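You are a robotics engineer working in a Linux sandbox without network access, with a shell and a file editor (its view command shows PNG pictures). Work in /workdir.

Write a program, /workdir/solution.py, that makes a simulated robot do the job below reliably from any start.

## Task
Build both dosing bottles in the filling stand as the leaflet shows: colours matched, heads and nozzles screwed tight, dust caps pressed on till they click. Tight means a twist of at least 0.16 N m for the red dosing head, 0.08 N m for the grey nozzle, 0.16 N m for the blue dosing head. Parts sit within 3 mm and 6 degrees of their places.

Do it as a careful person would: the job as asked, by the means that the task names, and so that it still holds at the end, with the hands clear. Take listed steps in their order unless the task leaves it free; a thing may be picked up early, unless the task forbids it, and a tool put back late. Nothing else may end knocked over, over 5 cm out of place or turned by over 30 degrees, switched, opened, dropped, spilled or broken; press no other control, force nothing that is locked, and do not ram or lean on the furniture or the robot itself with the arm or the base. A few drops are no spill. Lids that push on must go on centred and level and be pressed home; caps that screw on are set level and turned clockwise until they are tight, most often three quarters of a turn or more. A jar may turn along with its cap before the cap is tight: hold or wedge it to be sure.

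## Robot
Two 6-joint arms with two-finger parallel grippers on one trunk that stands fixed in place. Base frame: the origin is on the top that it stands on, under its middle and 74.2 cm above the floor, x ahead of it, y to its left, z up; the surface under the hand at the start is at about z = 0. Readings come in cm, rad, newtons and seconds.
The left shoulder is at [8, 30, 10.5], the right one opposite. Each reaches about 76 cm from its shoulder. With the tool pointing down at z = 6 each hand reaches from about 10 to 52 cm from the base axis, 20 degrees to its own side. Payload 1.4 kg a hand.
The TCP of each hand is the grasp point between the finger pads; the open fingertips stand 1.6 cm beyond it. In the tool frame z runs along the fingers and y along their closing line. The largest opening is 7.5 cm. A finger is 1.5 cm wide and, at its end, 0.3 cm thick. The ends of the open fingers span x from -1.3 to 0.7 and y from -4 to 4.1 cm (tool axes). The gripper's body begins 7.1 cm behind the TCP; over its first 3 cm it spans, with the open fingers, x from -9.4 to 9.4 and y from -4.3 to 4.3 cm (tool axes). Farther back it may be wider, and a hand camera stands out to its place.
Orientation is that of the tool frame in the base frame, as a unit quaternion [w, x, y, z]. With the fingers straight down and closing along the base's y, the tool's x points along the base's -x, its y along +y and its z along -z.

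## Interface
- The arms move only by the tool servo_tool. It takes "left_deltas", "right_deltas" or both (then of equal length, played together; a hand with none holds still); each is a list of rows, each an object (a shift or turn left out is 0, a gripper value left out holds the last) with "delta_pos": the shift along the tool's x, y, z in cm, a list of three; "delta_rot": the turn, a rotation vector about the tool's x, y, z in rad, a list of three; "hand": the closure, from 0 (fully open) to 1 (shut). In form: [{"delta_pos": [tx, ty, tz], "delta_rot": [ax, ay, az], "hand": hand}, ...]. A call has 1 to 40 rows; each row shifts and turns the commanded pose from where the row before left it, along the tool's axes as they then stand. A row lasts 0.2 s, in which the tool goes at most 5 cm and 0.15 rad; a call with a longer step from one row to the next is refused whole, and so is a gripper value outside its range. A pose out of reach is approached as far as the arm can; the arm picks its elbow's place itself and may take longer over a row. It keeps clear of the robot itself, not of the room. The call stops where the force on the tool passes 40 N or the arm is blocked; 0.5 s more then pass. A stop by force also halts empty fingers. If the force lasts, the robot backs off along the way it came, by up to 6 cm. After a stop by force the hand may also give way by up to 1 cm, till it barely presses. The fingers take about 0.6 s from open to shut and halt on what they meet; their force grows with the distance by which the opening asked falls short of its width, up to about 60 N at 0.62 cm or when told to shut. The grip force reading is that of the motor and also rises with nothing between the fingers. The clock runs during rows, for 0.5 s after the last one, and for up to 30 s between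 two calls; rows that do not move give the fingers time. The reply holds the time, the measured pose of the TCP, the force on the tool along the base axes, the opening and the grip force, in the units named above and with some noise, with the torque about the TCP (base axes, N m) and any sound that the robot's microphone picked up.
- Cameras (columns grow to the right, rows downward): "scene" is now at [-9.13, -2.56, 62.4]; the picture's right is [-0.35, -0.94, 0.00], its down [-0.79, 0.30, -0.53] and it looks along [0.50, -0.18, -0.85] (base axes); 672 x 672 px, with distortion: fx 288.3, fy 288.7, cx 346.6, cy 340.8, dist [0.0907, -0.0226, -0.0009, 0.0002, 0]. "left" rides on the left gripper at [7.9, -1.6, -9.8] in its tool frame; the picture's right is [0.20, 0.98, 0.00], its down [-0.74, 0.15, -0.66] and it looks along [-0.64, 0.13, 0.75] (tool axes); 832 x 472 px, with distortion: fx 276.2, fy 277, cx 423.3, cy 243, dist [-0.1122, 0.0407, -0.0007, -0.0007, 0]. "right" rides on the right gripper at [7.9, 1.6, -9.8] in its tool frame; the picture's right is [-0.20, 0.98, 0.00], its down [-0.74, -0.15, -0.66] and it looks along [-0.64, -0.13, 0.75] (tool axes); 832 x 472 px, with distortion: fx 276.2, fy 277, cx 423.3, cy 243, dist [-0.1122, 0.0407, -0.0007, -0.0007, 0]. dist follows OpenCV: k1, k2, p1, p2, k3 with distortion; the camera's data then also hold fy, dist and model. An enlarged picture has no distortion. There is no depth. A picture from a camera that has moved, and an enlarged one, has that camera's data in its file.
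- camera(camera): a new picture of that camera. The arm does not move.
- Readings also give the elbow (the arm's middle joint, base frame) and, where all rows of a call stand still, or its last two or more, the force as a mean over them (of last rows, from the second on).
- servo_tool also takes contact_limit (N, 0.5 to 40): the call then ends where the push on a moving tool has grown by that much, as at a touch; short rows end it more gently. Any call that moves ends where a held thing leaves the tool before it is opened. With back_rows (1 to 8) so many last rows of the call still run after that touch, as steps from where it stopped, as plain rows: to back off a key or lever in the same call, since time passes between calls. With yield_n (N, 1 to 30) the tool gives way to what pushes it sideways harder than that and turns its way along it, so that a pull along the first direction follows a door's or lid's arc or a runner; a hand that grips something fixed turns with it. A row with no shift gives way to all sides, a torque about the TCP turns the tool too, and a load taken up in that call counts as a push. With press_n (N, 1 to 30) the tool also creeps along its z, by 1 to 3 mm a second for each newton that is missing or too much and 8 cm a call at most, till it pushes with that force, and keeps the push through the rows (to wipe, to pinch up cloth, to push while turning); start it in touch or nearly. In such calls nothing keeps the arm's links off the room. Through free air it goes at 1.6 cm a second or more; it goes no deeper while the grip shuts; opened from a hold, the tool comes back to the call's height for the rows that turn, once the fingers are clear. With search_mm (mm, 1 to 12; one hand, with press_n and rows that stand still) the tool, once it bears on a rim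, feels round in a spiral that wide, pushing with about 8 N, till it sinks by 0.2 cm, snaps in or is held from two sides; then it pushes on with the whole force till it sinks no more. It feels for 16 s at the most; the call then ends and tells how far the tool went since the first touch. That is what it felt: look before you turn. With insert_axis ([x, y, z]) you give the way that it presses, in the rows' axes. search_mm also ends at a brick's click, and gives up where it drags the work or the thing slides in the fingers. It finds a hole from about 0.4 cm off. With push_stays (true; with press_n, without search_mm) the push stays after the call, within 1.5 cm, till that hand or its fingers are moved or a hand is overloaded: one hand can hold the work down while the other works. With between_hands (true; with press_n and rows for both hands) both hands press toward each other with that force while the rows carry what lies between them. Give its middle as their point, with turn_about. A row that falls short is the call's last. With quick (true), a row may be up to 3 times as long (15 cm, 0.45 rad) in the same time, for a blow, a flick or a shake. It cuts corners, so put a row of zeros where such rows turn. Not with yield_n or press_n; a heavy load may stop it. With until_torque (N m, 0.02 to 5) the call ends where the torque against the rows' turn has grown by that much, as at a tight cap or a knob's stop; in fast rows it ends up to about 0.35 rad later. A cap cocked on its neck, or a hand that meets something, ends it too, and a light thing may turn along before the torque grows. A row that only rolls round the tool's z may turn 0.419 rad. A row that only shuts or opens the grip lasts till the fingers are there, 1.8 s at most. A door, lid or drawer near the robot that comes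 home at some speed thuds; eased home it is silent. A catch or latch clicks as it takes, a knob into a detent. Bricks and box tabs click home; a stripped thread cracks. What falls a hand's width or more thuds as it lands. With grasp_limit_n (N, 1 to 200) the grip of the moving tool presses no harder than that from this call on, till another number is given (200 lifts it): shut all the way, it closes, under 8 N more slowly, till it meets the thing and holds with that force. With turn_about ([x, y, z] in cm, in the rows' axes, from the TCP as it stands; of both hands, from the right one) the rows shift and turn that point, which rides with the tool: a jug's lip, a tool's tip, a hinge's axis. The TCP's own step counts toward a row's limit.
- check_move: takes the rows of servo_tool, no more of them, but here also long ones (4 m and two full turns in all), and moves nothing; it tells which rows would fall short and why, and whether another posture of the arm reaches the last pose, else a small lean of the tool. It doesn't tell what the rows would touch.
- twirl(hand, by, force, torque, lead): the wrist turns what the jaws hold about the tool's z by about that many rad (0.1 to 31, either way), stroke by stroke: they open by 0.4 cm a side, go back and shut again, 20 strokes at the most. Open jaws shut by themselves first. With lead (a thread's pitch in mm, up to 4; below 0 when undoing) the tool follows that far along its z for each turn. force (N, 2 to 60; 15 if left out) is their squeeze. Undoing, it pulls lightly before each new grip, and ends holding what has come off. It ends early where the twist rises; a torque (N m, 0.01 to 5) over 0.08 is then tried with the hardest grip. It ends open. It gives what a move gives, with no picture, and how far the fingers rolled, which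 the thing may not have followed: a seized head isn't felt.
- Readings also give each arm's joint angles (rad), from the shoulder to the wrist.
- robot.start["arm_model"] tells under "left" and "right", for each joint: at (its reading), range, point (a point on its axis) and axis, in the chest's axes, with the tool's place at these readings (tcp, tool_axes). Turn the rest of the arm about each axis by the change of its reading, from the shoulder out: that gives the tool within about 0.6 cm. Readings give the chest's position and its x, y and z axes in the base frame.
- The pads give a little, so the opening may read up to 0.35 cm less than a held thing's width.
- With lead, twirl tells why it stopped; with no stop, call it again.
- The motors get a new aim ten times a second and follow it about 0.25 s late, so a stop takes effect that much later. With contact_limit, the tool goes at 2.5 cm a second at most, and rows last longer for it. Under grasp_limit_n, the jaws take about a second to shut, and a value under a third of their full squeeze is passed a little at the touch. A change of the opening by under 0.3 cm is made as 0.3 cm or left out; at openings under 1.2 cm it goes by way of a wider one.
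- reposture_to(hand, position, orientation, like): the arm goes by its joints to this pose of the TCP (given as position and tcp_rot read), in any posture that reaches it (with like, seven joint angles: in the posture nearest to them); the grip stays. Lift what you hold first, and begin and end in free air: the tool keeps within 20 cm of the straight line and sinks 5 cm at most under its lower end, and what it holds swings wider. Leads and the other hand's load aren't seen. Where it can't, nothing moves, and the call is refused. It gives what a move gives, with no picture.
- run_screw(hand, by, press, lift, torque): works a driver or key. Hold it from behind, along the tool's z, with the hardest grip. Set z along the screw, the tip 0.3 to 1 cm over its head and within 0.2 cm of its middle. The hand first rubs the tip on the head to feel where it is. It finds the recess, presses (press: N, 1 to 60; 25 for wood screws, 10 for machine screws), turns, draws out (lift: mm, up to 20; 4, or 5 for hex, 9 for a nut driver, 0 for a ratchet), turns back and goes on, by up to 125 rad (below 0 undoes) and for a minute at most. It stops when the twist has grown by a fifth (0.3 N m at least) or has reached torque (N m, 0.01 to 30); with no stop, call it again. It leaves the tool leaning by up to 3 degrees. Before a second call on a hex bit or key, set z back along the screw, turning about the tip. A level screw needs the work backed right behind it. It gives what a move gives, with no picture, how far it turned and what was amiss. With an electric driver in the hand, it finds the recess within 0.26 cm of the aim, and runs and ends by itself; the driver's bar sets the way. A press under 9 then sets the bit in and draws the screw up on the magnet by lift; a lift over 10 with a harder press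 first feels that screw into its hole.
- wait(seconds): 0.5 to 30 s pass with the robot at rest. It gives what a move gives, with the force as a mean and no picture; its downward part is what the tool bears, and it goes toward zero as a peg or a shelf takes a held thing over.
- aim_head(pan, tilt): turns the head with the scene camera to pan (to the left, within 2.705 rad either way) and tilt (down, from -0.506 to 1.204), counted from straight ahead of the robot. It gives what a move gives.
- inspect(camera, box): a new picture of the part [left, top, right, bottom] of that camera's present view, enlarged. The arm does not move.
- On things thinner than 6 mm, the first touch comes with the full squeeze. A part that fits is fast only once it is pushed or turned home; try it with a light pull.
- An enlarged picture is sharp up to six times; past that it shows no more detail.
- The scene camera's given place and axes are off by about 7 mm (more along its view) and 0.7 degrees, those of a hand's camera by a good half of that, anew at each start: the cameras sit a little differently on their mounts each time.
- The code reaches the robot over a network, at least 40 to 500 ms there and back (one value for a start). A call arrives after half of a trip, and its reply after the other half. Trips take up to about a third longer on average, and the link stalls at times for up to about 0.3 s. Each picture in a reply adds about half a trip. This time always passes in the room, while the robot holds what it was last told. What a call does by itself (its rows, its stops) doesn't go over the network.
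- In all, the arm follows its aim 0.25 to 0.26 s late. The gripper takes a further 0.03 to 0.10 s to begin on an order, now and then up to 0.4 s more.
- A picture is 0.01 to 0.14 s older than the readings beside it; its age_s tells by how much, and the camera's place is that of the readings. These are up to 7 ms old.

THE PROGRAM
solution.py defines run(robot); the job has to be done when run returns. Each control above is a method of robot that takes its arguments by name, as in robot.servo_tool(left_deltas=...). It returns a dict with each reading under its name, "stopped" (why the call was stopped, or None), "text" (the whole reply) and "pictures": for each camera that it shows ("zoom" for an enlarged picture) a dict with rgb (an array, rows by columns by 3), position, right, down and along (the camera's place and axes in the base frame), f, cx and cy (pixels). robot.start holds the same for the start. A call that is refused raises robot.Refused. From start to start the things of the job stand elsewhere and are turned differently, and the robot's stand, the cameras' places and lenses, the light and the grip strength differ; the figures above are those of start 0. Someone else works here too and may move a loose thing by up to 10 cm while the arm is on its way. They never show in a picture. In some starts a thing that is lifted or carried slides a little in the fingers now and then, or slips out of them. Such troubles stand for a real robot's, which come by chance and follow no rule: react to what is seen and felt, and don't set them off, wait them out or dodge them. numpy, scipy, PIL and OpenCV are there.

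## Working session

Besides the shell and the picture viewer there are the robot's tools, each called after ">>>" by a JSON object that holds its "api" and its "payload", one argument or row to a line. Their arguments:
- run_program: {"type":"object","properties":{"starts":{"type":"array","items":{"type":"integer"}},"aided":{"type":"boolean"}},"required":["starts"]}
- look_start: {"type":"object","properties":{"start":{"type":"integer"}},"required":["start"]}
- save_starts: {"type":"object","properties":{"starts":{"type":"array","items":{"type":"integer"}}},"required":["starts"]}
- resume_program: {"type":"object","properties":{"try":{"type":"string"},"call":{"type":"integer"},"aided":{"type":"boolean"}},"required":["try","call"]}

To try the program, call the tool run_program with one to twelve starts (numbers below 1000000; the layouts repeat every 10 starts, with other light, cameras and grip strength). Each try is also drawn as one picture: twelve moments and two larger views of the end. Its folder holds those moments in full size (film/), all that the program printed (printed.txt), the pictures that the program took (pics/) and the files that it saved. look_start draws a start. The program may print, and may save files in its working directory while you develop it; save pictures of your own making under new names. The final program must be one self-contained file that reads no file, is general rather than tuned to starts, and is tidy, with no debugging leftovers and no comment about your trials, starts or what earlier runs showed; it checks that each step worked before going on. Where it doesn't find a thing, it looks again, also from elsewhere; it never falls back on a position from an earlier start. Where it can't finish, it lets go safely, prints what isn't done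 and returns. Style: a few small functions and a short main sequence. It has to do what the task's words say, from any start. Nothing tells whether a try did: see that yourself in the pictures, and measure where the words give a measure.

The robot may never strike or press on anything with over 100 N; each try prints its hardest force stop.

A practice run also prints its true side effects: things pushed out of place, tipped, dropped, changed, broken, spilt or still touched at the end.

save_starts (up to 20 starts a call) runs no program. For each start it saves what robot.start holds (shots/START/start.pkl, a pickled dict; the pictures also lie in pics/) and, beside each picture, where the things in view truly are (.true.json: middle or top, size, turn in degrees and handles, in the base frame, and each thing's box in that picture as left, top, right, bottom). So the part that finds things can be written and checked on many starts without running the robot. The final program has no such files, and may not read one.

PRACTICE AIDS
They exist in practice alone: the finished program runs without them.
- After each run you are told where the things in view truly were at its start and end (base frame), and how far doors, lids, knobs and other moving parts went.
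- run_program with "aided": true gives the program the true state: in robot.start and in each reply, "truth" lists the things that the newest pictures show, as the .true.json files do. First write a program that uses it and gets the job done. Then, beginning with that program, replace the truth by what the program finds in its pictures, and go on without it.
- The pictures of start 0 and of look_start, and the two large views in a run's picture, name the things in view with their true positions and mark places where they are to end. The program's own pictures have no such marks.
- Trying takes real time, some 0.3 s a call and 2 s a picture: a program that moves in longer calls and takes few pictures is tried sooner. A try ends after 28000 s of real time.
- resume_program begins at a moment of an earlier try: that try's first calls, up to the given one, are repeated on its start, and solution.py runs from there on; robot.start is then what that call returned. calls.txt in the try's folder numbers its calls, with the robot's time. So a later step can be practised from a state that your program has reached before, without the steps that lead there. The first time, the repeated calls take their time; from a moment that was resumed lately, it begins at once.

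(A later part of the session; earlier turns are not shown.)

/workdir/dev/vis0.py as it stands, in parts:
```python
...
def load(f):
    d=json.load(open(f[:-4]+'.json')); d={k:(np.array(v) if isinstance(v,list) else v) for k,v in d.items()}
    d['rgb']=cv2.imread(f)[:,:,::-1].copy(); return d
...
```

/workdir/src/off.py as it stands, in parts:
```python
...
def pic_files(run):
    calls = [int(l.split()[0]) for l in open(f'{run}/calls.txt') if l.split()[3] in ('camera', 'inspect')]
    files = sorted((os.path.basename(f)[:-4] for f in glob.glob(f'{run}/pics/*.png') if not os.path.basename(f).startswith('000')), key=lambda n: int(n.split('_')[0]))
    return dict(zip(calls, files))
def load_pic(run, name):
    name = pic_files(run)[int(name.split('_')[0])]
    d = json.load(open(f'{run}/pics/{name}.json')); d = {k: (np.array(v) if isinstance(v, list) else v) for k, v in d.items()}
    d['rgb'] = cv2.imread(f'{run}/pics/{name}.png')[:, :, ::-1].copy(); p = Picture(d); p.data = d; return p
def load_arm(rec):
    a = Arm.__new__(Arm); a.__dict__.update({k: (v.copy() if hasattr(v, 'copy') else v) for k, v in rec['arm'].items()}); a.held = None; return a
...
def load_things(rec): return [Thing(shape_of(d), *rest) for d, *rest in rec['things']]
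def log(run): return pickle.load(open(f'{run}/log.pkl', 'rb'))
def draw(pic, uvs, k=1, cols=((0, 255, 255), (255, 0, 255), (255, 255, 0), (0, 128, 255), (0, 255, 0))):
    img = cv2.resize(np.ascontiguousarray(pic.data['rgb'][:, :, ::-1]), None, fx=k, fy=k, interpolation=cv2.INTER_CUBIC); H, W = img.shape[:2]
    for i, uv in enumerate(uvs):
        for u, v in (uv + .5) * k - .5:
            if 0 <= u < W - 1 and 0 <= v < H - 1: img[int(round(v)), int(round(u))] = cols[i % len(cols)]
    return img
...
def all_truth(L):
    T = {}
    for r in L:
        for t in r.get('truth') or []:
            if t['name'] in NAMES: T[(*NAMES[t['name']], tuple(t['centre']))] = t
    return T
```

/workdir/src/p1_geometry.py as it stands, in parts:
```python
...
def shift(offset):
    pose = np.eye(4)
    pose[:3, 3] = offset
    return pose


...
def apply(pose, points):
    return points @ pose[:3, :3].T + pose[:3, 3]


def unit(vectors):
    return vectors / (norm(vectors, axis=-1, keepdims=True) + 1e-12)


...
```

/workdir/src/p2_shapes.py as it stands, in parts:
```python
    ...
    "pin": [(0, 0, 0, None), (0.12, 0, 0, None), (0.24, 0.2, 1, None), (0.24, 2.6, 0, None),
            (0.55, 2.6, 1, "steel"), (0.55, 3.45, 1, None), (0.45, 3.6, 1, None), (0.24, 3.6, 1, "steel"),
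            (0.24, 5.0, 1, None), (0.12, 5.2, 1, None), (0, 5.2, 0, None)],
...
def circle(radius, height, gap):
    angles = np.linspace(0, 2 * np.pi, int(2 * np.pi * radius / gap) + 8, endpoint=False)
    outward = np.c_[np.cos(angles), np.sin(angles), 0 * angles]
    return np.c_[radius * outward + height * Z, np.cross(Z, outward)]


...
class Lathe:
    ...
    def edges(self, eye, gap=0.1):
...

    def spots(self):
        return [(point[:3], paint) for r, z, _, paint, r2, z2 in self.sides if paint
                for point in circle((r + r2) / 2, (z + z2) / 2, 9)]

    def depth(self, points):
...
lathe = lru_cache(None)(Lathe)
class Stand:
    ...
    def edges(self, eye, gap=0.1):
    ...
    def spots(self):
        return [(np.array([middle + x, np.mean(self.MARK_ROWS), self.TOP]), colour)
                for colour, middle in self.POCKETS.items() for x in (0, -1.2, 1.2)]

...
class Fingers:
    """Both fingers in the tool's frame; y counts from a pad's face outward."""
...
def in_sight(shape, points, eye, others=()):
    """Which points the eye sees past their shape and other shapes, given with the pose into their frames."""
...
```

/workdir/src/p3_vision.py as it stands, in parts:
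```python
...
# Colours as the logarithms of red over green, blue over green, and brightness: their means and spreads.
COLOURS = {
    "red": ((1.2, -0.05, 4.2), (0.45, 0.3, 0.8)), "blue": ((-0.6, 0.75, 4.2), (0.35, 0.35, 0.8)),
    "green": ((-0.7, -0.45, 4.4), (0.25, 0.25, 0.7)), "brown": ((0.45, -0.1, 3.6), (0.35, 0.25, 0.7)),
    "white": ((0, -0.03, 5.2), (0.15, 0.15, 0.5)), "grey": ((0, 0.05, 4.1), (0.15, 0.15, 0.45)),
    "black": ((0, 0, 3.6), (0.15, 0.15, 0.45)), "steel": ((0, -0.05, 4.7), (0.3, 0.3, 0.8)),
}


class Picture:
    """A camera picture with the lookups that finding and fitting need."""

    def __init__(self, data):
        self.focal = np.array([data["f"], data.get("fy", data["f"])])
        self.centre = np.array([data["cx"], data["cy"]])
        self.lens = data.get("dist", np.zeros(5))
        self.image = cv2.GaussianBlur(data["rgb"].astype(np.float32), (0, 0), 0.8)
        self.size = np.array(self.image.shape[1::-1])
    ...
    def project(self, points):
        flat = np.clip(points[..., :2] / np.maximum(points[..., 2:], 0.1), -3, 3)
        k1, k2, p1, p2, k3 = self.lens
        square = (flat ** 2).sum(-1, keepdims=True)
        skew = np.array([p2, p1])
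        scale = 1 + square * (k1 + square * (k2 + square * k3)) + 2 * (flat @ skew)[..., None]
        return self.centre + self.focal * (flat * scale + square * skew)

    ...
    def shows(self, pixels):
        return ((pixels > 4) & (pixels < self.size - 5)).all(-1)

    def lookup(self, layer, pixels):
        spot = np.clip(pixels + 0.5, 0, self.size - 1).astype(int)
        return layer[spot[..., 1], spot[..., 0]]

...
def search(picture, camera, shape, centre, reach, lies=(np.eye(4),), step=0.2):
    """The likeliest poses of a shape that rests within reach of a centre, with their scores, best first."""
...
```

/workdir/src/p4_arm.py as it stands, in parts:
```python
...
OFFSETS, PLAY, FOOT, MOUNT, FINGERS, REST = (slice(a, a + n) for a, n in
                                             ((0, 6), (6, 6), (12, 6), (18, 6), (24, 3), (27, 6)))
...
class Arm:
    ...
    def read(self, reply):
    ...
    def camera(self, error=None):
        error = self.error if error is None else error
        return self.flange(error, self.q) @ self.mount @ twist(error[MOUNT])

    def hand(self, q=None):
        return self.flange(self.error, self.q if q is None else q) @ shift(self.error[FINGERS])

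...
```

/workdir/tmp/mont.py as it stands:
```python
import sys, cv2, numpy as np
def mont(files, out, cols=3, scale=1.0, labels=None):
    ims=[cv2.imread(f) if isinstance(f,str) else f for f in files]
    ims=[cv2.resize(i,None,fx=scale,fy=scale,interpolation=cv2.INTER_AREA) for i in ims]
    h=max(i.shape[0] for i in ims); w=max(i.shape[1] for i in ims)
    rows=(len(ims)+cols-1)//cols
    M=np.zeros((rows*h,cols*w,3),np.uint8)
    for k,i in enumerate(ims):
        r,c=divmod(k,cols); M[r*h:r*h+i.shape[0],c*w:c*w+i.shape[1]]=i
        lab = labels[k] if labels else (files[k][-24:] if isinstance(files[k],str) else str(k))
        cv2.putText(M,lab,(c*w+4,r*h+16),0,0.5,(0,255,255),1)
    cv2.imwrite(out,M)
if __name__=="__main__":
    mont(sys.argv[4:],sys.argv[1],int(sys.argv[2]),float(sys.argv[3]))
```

View /workdir/tmp/m.png

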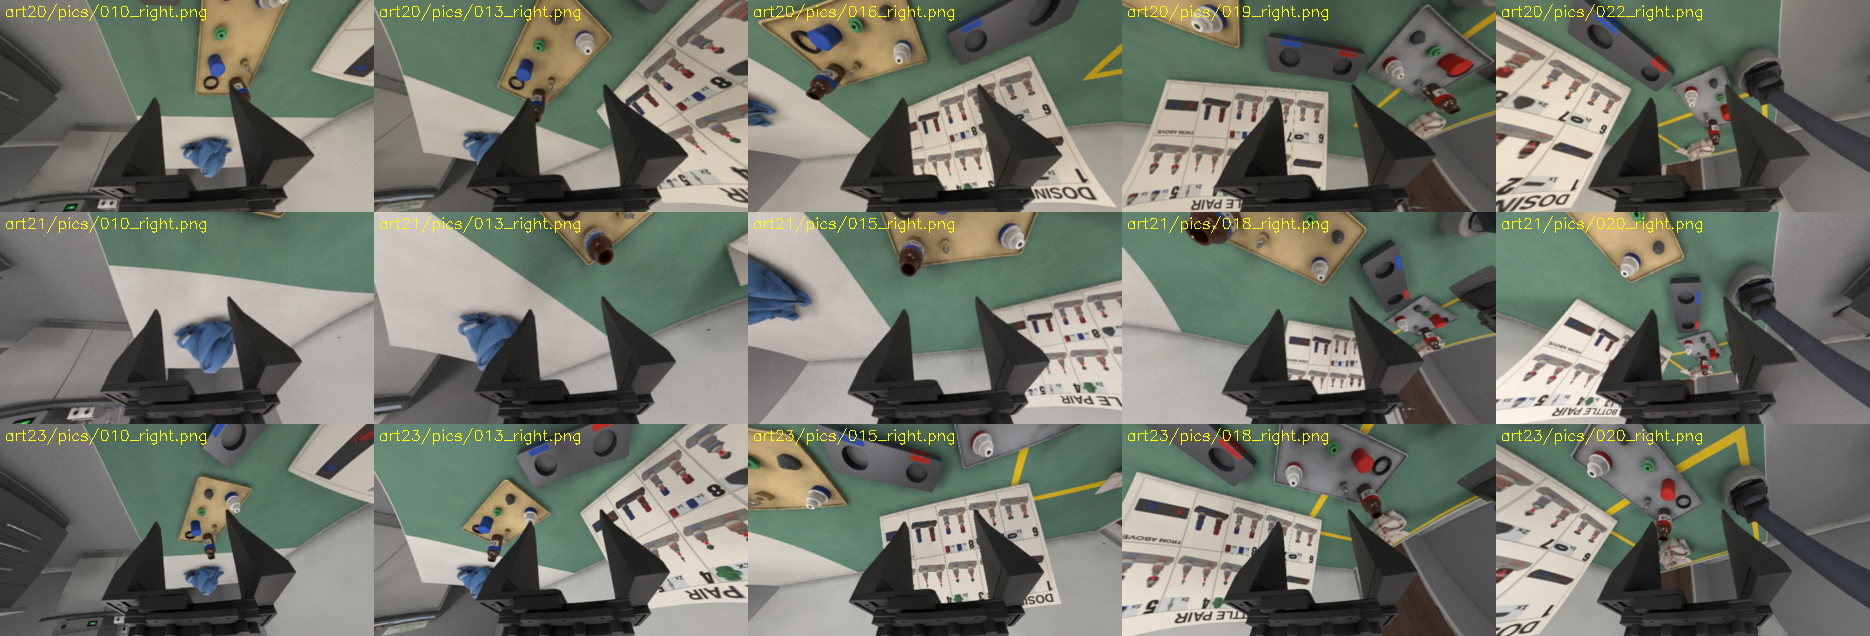

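```bash
cd /workdir && cat > tmp/v4.py <<'E'
exec(open('src/off.py').read())
E=pickle.load(open('tmp/cal029.pkl','rb'))
def loose(kind,colour): return lathe(None,('holder',0),('pin',0.0)) if kind=='pin' else lathe(colour,(kind,0))
if __name__=='__main__':
    run='runs/029_start23'; L=log(run); T=all_truth(L)
    for k,t in T.items(): print(k,t['size'])
    ims=[]
    for s in (23,21):
        run=f'runs/029_start{s}'; fs=list(pic_files(run).values()); ims+=[f'{run}/pics/{f}.png' for f in fs[-10:]]
    os.system('python3 tmp/mont.py tmp/m.png 4 .55 '+' '.join(ims))
E
python3 tmp/v4.py
```

```text
('bottle', 'red', (21.0, -2.6, 5.0)) [4.0, 4.0, 9.2]
('guide', None, (15.6, -15.2, 1.5)) [2.4, 2.4, 2.2]
('pin', None, (21.8, -8.6, 3.0)) [1.2, 1.2, 5.2]
('collar', None, (14.5, -3.3, 0.8)) [4.0, 3.8, 0.8]
('bottle', 'blue', (19.0, -75.0, 5.0)) [4.0, 4.0, 9.2]
('guide', None, (15.2, -61.8, 1.5)) [2.4, 2.4, 2.2]
('pin', None, (20.5, -69.2, 3.0)) [1.2, 1.2, 5.2]
('collar', None, (12.6, -73.5, 0.8)) [4.0, 3.8, 0.8]
('head', 'red', (22.8, -20.6, 3.1)) [3.6, 3.6, 5.4]
('nozzle', None, (16.2, -21.2, 1.7)) [2.3, 2.3, 2.6]
('cap', 'red', (15.0, -9.3, 2.5)) [3.2, 3.2, 4.2]
('head', 'blue', (23.0, -57.4, 3.1)) [3.6, 3.6, 5.4]
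('nozzle', None, (16.5, -55.9, 1.7)) [2.3, 2.3, 2.6]
('cap', 'blue', (13.9, -67.7, 2.5)) [3.2, 3.2, 4.2]
```

View /workdir/tmp/m.png

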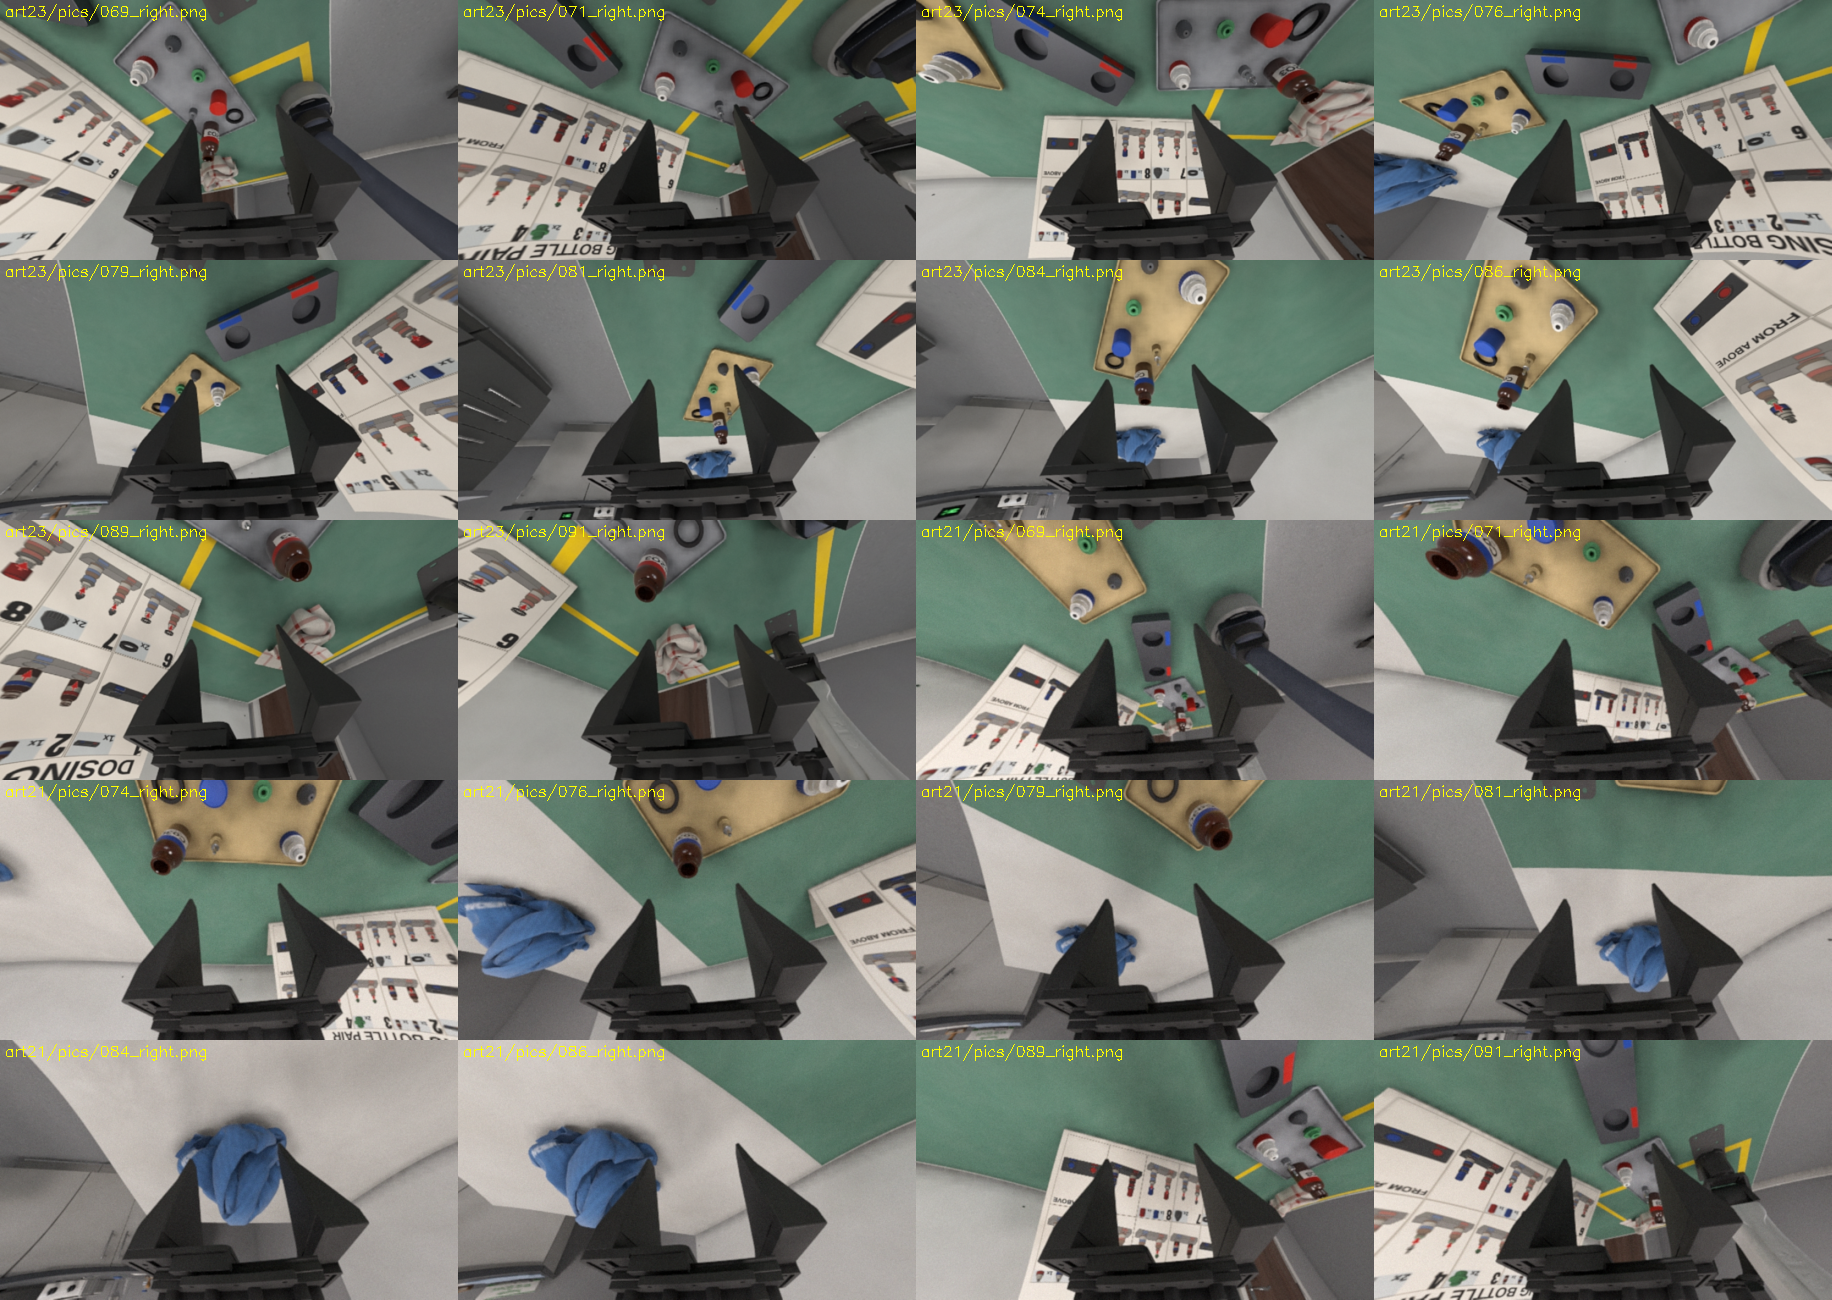

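```bash
cd /workdir && cat > tmp/v5.py <<'E'
exec(open('src/off.py').read())
E=pickle.load(open('tmp/cal029.pkl','rb'))
from collections import defaultdict
S=defaultdict(list)
for s in E:
    run=f'runs/029_start{s}'; L=log(run); T=all_truth(L)
    for r in [r for r in L if 'things' not in r][5:]:
        a=load_arm(r); a.error=E[s][0]; a.error[REST]=0; p=load_pic(run,r['pics'][0]); cam=a.camera()
        fing=Fingers(7.5); 
        for (kind,col,c),t in T.items():
            sh=lathe(col,(kind,0)); foot=np.array([c[0],c[1],.4]); eye=cam[:3,3]-foot
            if unit(eye)[2]<.6: continue
            pts,cols=map(np.array,zip(*sh.spots())); ok=in_sight(sh,pts,eye,[(fing,inv(a.hand())@shift(foot))])
            px=p.project(apply(inv(cam),pts+foot)); ok&=p.shows(px)&(px[:,1]<200)
            for tone,cc,pt in zip(p.lookup(p.tones,px)[ok],cols[ok],pts[ok]): S[(kind,str(cc),round(pt[2],1))].append(tone)
        st=load_things([r for r in L if 'things' in r][0])[0]
        pts,cols=map(np.array,zip(*st.shape.spots())); px=p.project(apply(inv(cam)@st.pose,pts)); ok=p.shows(px)&(px[:,1]<200)
        for tone,cc in zip(p.lookup(p.tones,px)[ok],cols[ok]): S[('stand',str(cc),0)].append(tone)
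for k in sorted(S):
    v=np.array(S[k]); print(k,len(v),*[np.percentile(v[:,i],[10,50,90]).round(2) for i in range(3)])
E
python3 tmp/v5.py
```

```text
('bottle', 'blue', np.float64(5.4)) 35 [-0.32 -0.12  0.15] [-0.18  0.43  0.59] [4.17 4.34 4.83]
('bottle', 'brown', np.float64(6.6)) 146 [0.02 0.27 0.53] [-0.3  -0.18 -0.07] [3.85 4.15 4.68]
('bottle', 'brown', np.float64(7.3)) 152 [0.14 0.33 0.47] [-0.27 -0.17 -0.09] [3.87 4.1  4.54]
('bottle', 'brown', np.float64(8.4)) 107 [0.13 0.29 0.45] [-0.28 -0.18 -0.11] [3.72 4.03 4.42]
('bottle', 'red', np.float64(5.4)) 81 [0.03 0.46 1.3 ] [-0.25 -0.13 -0.03] [3.83 4.23 4.95]
('cap', 'blue', np.float64(2.0)) 87 [-0.26 -0.05  0.15] [-0.28  0.36  0.53] [4.01 4.36 4.87]
('cap', 'blue', np.float64(4.2)) 150 [-0.39 -0.33 -0.25] [0.56 0.61 0.64] [4.62 4.73 4.92]
('cap', 'red', np.float64(2.0)) 90 [0.09 0.88 1.23] [-0.16 -0.08 -0.01] [3.7  4.06 4.76]
('cap', 'red', np.float64(4.2)) 128 [1.21 1.26 1.31] [-0.23 -0.2  -0.16] [4.22 4.35 4.53]
('collar', 'black', np.float64(0.4)) 278 [-0.25  0.08  0.55] [-0.33 -0.05  0.55] [3.82 4.52 4.92]
('collar', 'black', np.float64(0.8)) 268 [-0.08  0.07  0.22] [-0.28 -0.03  0.35] [3.31 3.95 4.72]
('guide', 'green', np.float64(0.5)) 99 [-0.5  -0.34  0.05] [-0.56 -0.47 -0.33] [3.8  4.09 4.48]
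('guide', 'green', np.float64(1.3)) 382 [-0.5  -0.44 -0.19] [-0.44 -0.39 -0.32] [4.35 4.62 4.86]
('guide', 'green', np.float64(1.7)) 289 [-0.57 -0.49 -0.42] [-0.51 -0.42 -0.36] [4.12 4.45 4.76]
('guide', 'green', np.float64(2.2)) 465 [-0.56 -0.46 -0.32] [-0.47 -0.39 -0.33] [4.17 4.64 4.94]
('head', 'blue', np.float64(0.9)) 214 [-0.23  0.    0.15] [-0.21  0.26  0.53] [3.93 4.32 4.85]
('head', 'red', np.float64(0.9)) 182 [0.09 0.57 1.15] [-0.14 -0.05  0.01] [3.65 4.26 4.82]
('head', 'white', np.float64(2.0)) 478 [0.03 0.05 0.11] [-0.1  -0.06 -0.02] [4.89 5.13 5.36]
('head', 'white', np.float64(3.4)) 338 [0.02 0.04 0.08] [-0.13 -0.08 -0.02] [4.87 5.05 5.29]
('head', 'white', np.float64(3.9)) 454 [0.02 0.04 0.08] [-0.1  -0.06 -0.02] [5.07 5.25 5.43]
('head', 'white', np.float64(4.6)) 338 [0.02 0.04 0.08] [-0.1  -0.06 -0.02] [5.   5.18 5.37]
('nozzle', 'grey', np.float64(0.6)) 340 [0.01 0.11 0.17] [-0.33 -0.16  0.02] [3.78 4.33 4.82]
('nozzle', 'grey', np.float64(1.8)) 497 [0.   0.04 0.11] [-0.22 -0.03  0.03] [4.13 4.37 4.79]
('pin', 'steel', np.float64(3.0)) 167 [0.01 0.13 0.18] [-0.37 -0.25 -0.  ] [4.57 4.74 4.97]
('pin', 'steel', np.float64(4.3)) 174 [0.01 0.07 0.14] [-0.28 -0.09 -0.01] [4.42 4.7  4.98]
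('stand', 'blue', 0) 211 [-0.47 -0.42 -0.36] [0.62 0.66 0.69] [4.51 4.62 4.8 ]
('stand', 'red', 0) 221 [1.22 1.28 1.36] [-0.24 -0.2  -0.15] [4.24 4.38 4.56]
```

```bash
cd /workdir && python3 - <<'E'
s=open('src/p2_shapes.py').read()
s=s.replace('''    def spots(self):
        return [(point[:3], paint) for r, z, _, paint, r2, z2 in self.sides if paint
                for point in circle((r + r2) / 2, (z + z2) / 2, 9)]
''','''    def spots(self, eye):
        around = circle(1, 0, 2)[:, :3]
        return [((r + r2) / 2 * outward + (z + z2) / 2 * Z, paint)
                for (r, z, _, paint, r2, z2), outward in product(self.sides, around)
                if paint and unit((z2 - z) * outward + (r - r2) * Z) @ unit(eye) > 0.4]
''')
s=s.replace('''    def spots(self):
        return [(np.array([middle''','''    def spots(self, _eye):
        return [(np.array([middle''')
open('src/p2_shapes.py','w').write(s)
s=open('src/p3_vision.py').read()
s=s.replace("shape.spots()","shape.spots(eye)")
open('src/p3_vision.py','w').write(s)
E
sed -i 's/sh.spots()/sh.spots(eye)/; s/st.shape.spots()/st.shape.spots(0)/' tmp/v5.py; python3 tmp/v5.py
```

```text
Traceback (most recent call last):
  File "/workdir/tmp/v5.py", line 13, in <module>
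    pts,cols=map(np.array,zip(*sh.spots(eye))); ok=in_sight(sh,pts,eye,[(fing,inv(a.hand())@shift(foot))])
    ^^^^^^^^
ValueError: not enough values to unpack (expected 2, got 0)
```

```bash
cd /workdir && sed -i 's/(0.55, 3.45, 1, None), (0.45, 3.6, 1, None)/(0.55, 3.45, 1, "steel"), (0.45, 3.6, 1, "steel")/' src/p2_shapes.py && python3 tmp/v5.py
```

```text
('bottle', 'blue', np.float64(5.4)) 15 [-0.39 -0.28 -0.05] [0.24 0.57 0.63] [4.14 4.25 4.67]
('bottle', 'brown', np.float64(6.6)) 115 [0.17 0.32 0.65] [-0.29 -0.18 -0.04] [3.82 4.07 4.55]
('bottle', 'brown', np.float64(7.3)) 173 [0.16 0.33 0.47] [-0.28 -0.17 -0.1 ] [3.86 4.07 4.51]
('bottle', 'brown', np.float64(8.4)) 41 [0.17 0.31 0.42] [-0.27 -0.19 -0.12] [3.79 3.9  4.11]
('bottle', 'red', np.float64(5.4)) 33 [1.   1.29 1.34] [-0.28 -0.2  -0.11] [3.77 3.93 4.18]
('cap', 'blue', np.float64(2.0)) 50 [-0.29 -0.21 -0.05] [0.31 0.49 0.55] [3.93 4.11 4.32]
('cap', 'blue', np.float64(4.2)) 205 [-0.39 -0.33 -0.25] [0.55 0.61 0.64] [4.62 4.74 4.92]
('cap', 'red', np.float64(2.0)) 50 [0.98 1.16 1.25] [-0.18 -0.13 -0.05] [3.64 3.85 4.06]
('cap', 'red', np.float64(4.2)) 175 [1.21 1.26 1.31] [-0.24 -0.2  -0.16] [4.22 4.36 4.53]
('collar', 'black', np.float64(0.4)) 172 [-0.34  0.07  1.04] [-0.33 -0.03  0.61] [3.47 4.6  4.93]
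('collar', 'black', np.float64(0.8)) 328 [-0.05  0.07  0.2 ] [-0.28 -0.03  0.29] [3.3  3.95 4.72]
('guide', 'green', np.float64(0.5)) 119 [-0.49 -0.35  0.02] [-0.56 -0.47 -0.32] [3.75 4.1  4.43]
('guide', 'green', np.float64(1.3)) 531 [-0.5  -0.44 -0.18] [-0.44 -0.39 -0.32] [4.36 4.62 4.86]
('guide', 'green', np.float64(1.7)) 147 [-0.6  -0.53 -0.46] [-0.53 -0.45 -0.39] [4.09 4.28 4.68]
('guide', 'green', np.float64(2.2)) 642 [-0.56 -0.46 -0.32] [-0.47 -0.39 -0.34] [4.19 4.65 4.94]
('head', 'blue', np.float64(0.9)) 123 [-0.26 -0.16  0.03] [0.21 0.47 0.57] [3.85 4.07 4.39]
('head', 'red', np.float64(0.9)) 95 [0.37 1.   1.21] [-0.15 -0.07 -0.01] [3.58 3.86 4.55]
('head', 'white', np.float64(2.0)) 581 [0.03 0.05 0.11] [-0.11 -0.06 -0.02] [4.9  5.14 5.35]
('head', 'white', np.float64(3.4)) 192 [0.02 0.04 0.08] [-0.13 -0.08 -0.03] [4.83 5.   5.22]
('head', 'white', np.float64(3.9)) 630 [0.02 0.04 0.08] [-0.1  -0.06 -0.02] [5.07 5.25 5.42]
('head', 'white', np.float64(4.6)) 168 [0.02 0.04 0.07] [-0.09 -0.06 -0.02] [4.97 5.13 5.34]
('nozzle', 'grey', np.float64(0.6)) 178 [0.01 0.11 0.17] [-0.31 -0.16  0.02] [3.65 3.91 4.4 ]
('nozzle', 'grey', np.float64(1.8)) 401 [-0.    0.03  0.08] [-0.09 -0.02  0.03] [4.11 4.29 4.51]
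('pin', 'steel', np.float64(3.0)) 94 [0.01 0.14 0.19] [-0.38 -0.31 -0.  ] [4.48 4.71 4.93]
('pin', 'steel', np.float64(3.5)) 215 [0.01 0.06 0.17] [-0.35 -0.07 -0.  ] [4.59 4.82 5.07]
('pin', 'steel', np.float64(3.6)) 295 [0.01 0.06 0.14] [-0.27 -0.06 -0.01] [4.49 4.81 5.08]
('pin', 'steel', np.float64(4.3)) 80 [0.01 0.08 0.15] [-0.28 -0.1  -0.02] [4.29 4.63 4.84]
('stand', 'blue', 0) 211 [-0.47 -0.42 -0.36] [0.62 0.66 0.69] [4.51 4.62 4.8 ]
('stand', 'red', 0) 221 [1.22 1.28 1.36] [-0.24 -0.2  -0.15] [4.24 4.38 4.56]
```

```bash
cd /workdir && python3 - <<'E'
s=open('src/p3_vision.py').read()
a=s.index('COLOURS = {'); b=s.index('class Picture')
s=s[:a]+'''COLOURS = {
    "red": ((1.2, -0.15, 4.1), (0.4, 0.25, 0.7)), "blue": ((-0.33, 0.57, 4.4), (0.25, 0.25, 0.7)),
    "green": ((-0.48, -0.42, 4.5), (0.2, 0.17, 0.7)), "brown": ((0.35, -0.18, 4.0), (0.25, 0.2, 0.6)),
    "white": ((0.04, -0.06, 5.2), (0.15, 0.15, 0.4)), "grey": ((0.04, -0.05, 4.2), (0.15, 0.18, 0.4)),
    "black": ((0.04, -0.04, 3.7), (0.15, 0.18, 0.45)), "steel": ((0.07, -0.1, 4.75), (0.2, 0.25, 0.6)),
}


'''+s[b:]
open('src/p3_vision.py','w').write(s)
E
cat > tmp/v6.py <<'E'
exec(open('src/off.py').read())
E=pickle.load(open('tmp/cal029.pkl','rb'))
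from collections import defaultdict
from multiprocessing import Pool
def loose(kind,colour): return lathe(None,('holder',0),('pin',0.0)) if kind=='pin' else lathe(colour,(kind,0))
def one(s):
    run=f'runs/029_start{s}'; L=log(run); T=all_truth(L); res=[]
    for r in [r for r in L if 'things' not in r][-10:]:
        a=load_arm(r); a.error=E[s][0]; a.error[REST]=0; p=load_pic(run,r['pics'][0]); cam=a.camera()
        for kind,col in set(k[:2] for k in T):
            f=search(p,cam,loose(kind,col),a.hand()[:3,3]*[1,1,0]+.4*Z,28)
            for sc,P in f:
                d,c=min((norm(P[:2,3]-k[2][:2]),k[2]) for k in T if k[:2]==(kind,col))
                res.append((s,r['pics'][0],kind,col,sc,P[:3,3],d,c))
    return res
if __name__=='__main__':
    t0=time.time(); R=sum(Pool(2).map(one,list(E)),[]); print(time.time()-t0); pickle.dump(R,open('tmp/det029.pkl','wb'))
    for kind,col in sorted(set(r[2:4] for r in R),key=str):
        best=defaultdict(float)
        for s in E:
            for k in all_truth(log(f'runs/029_start{s}')):
                if k[:2]==(kind,col): best[(s,k[2])]=0
        for r in R:
            if r[2:4]==(kind,col) and r[6]<1.2: best[(r[0],r[7])]=max(best[(r[0],r[7])],r[4])
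        print(kind,col,'true',np.sort(list(best.values())).round(2),'\n     false',[max([round(float(r[4]),2) for r in R if r[2:4]==(kind,col) and r[6]>=1.2 and r[0]==s],default=0) for s in E], 'err',np.percentile([r[6] for r in R if r[2:4]==(kind,col) and r[6]<1.2],[50,90]).round(2))
E
OMP_NUM_THREADS=1 python3 tmp/v6.py
```

```text
91.21912097930908
bottle blue true [0.63 0.67 0.68 0.69 0.7  0.71 0.72 0.72] 
     false [0.48, 0.2, 0.58, 0.58, 0.58, 0.6, 0.63, 0.59] err [0.69 1.  ]
bottle red true [0.   0.53 0.62 0.65 0.65 0.65 0.67 0.69] 
     false [0.62, 0.59, 0.62, 0.65, 0.66, 0.65, 0.65, 0.63] err [0.5  0.74]
cap blue true [0.47 0.7  0.72 0.73 0.73 0.73 0.74 0.75] 
     false [0.26, 0.23, 0.37, 0.3, 0.34, 0.31, 0.32, 0.28] err [0.35 0.56]
cap red true [0.   0.69 0.72 0.72 0.73 0.74 0.74 0.77] 
     false [0.36, 0.13, 0.35, 0.31, 0.32, 0.36, 0.28, 0.31] err [0.32 0.55]
collar None true [0.   0.3  0.3  0.34 0.48 0.49 0.5  0.5  0.57 0.61 0.61 0.65 0.7  0.71 0.71 0.73] 
     false [0.43, 0.45, 0.37, 0.37, 0.28, 0.38, 0.42, 0.41] err [0.4  0.81]
guide None true [0.   0.52 0.54 0.54 0.56 0.57 0.58 0.59 0.59 0.6  0.6  0.61 0.61 0.61 0.63 0.65] 
     false [0, 0, 0.11, 0, 0.16, 0, 0, 0.22] err [0.3  0.53]
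head blue true [0.54 0.54 0.57 0.58 0.59 0.6  0.61 0.62] 
     false [0.65, 0.48, 0.6, 0.61, 0.62, 0.58, 0.59, 0.57] err [0.2  0.38]
head red true [0.51 0.6  0.61 0.63 0.63 0.63 0.64 0.65] 
     false [0.6, 0.58, 0.51, 0.57, 0.56, 0.59, 0.54, 0.54] err [0.24 0.46]
nozzle None true [0.45 0.51 0.52 0.53 0.54 0.54 0.55 0.55 0.59 0.59 0.6  0.61 0.66 0.67 0.67 0.77] 
     false [0.4, 0.32, 0.3, 0.36, 0.31, 0.41, 0.41, 0.35] err [0.23 0.5 ]
pin None true [0.   0.25 0.26 0.27 0.28 0.29 0.29 0.3  0.31 0.31 0.32 0.33 0.34 0.34 0.35 0.38] 
     false [0.32, 0.26, 0.29, 0.35, 0.31, 0.31, 0.31, 0.32] err [0.39 0.65]
```

```bash
cd /workdir && cat > tmp/v7.py <<'E'
exec(open('tmp/v6.py').read().split("if __name__")[0])
R=pickle.load(open('tmp/det029.pkl','rb')); ims=[]
def crop(r):
    run=f'runs/029_start{r[0]}'; rec=[x for x in log(run) if x['pics'][0]==r[1]][0]; a=load_arm(rec); a.error=E[r[0]][0]; p=load_pic(run,r[1]); cam=a.camera(); sh=loose(*r[2:4])
    e=sh.edges(cam[:3,3]-r[5],.15); e=e[in_sight(sh,e[:,:3],cam[:3,3]-r[5])]; uv=p.project(apply(inv(cam),e[:,:3]+r[5]))
    im=draw(p,[uv],3); c=(uv.mean(0)*3).astype(int); im=cv2.copyMakeBorder(im,130,130,130,130,0)[c[1]:c[1]+260,c[0]:c[0]+260].copy(); cv2.putText(im,'%s %.2f %.1f'%(r[2],r[4],r[6]),(3,15),0,.5,(255,255,255)); return im
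rows=[]
for kind in ('pin','collar','nozzle'):
    rows.append(np.hstack([crop(r) for r in sorted([r for r in R if r[2]==kind and r[6]>1.2],key=lambda r:-r[4])[:7]]))
    if kind!='nozzle': rows.append(np.hstack([crop(r) for r in sorted([r for r in R if r[2]==kind and r[6]<1.2],key=lambda r:-r[4])[::4][:7]]))
cv2.imwrite('tmp/m.png',np.vstack(rows))
E
python3 tmp/v7.py
```

```text
(no output)
```

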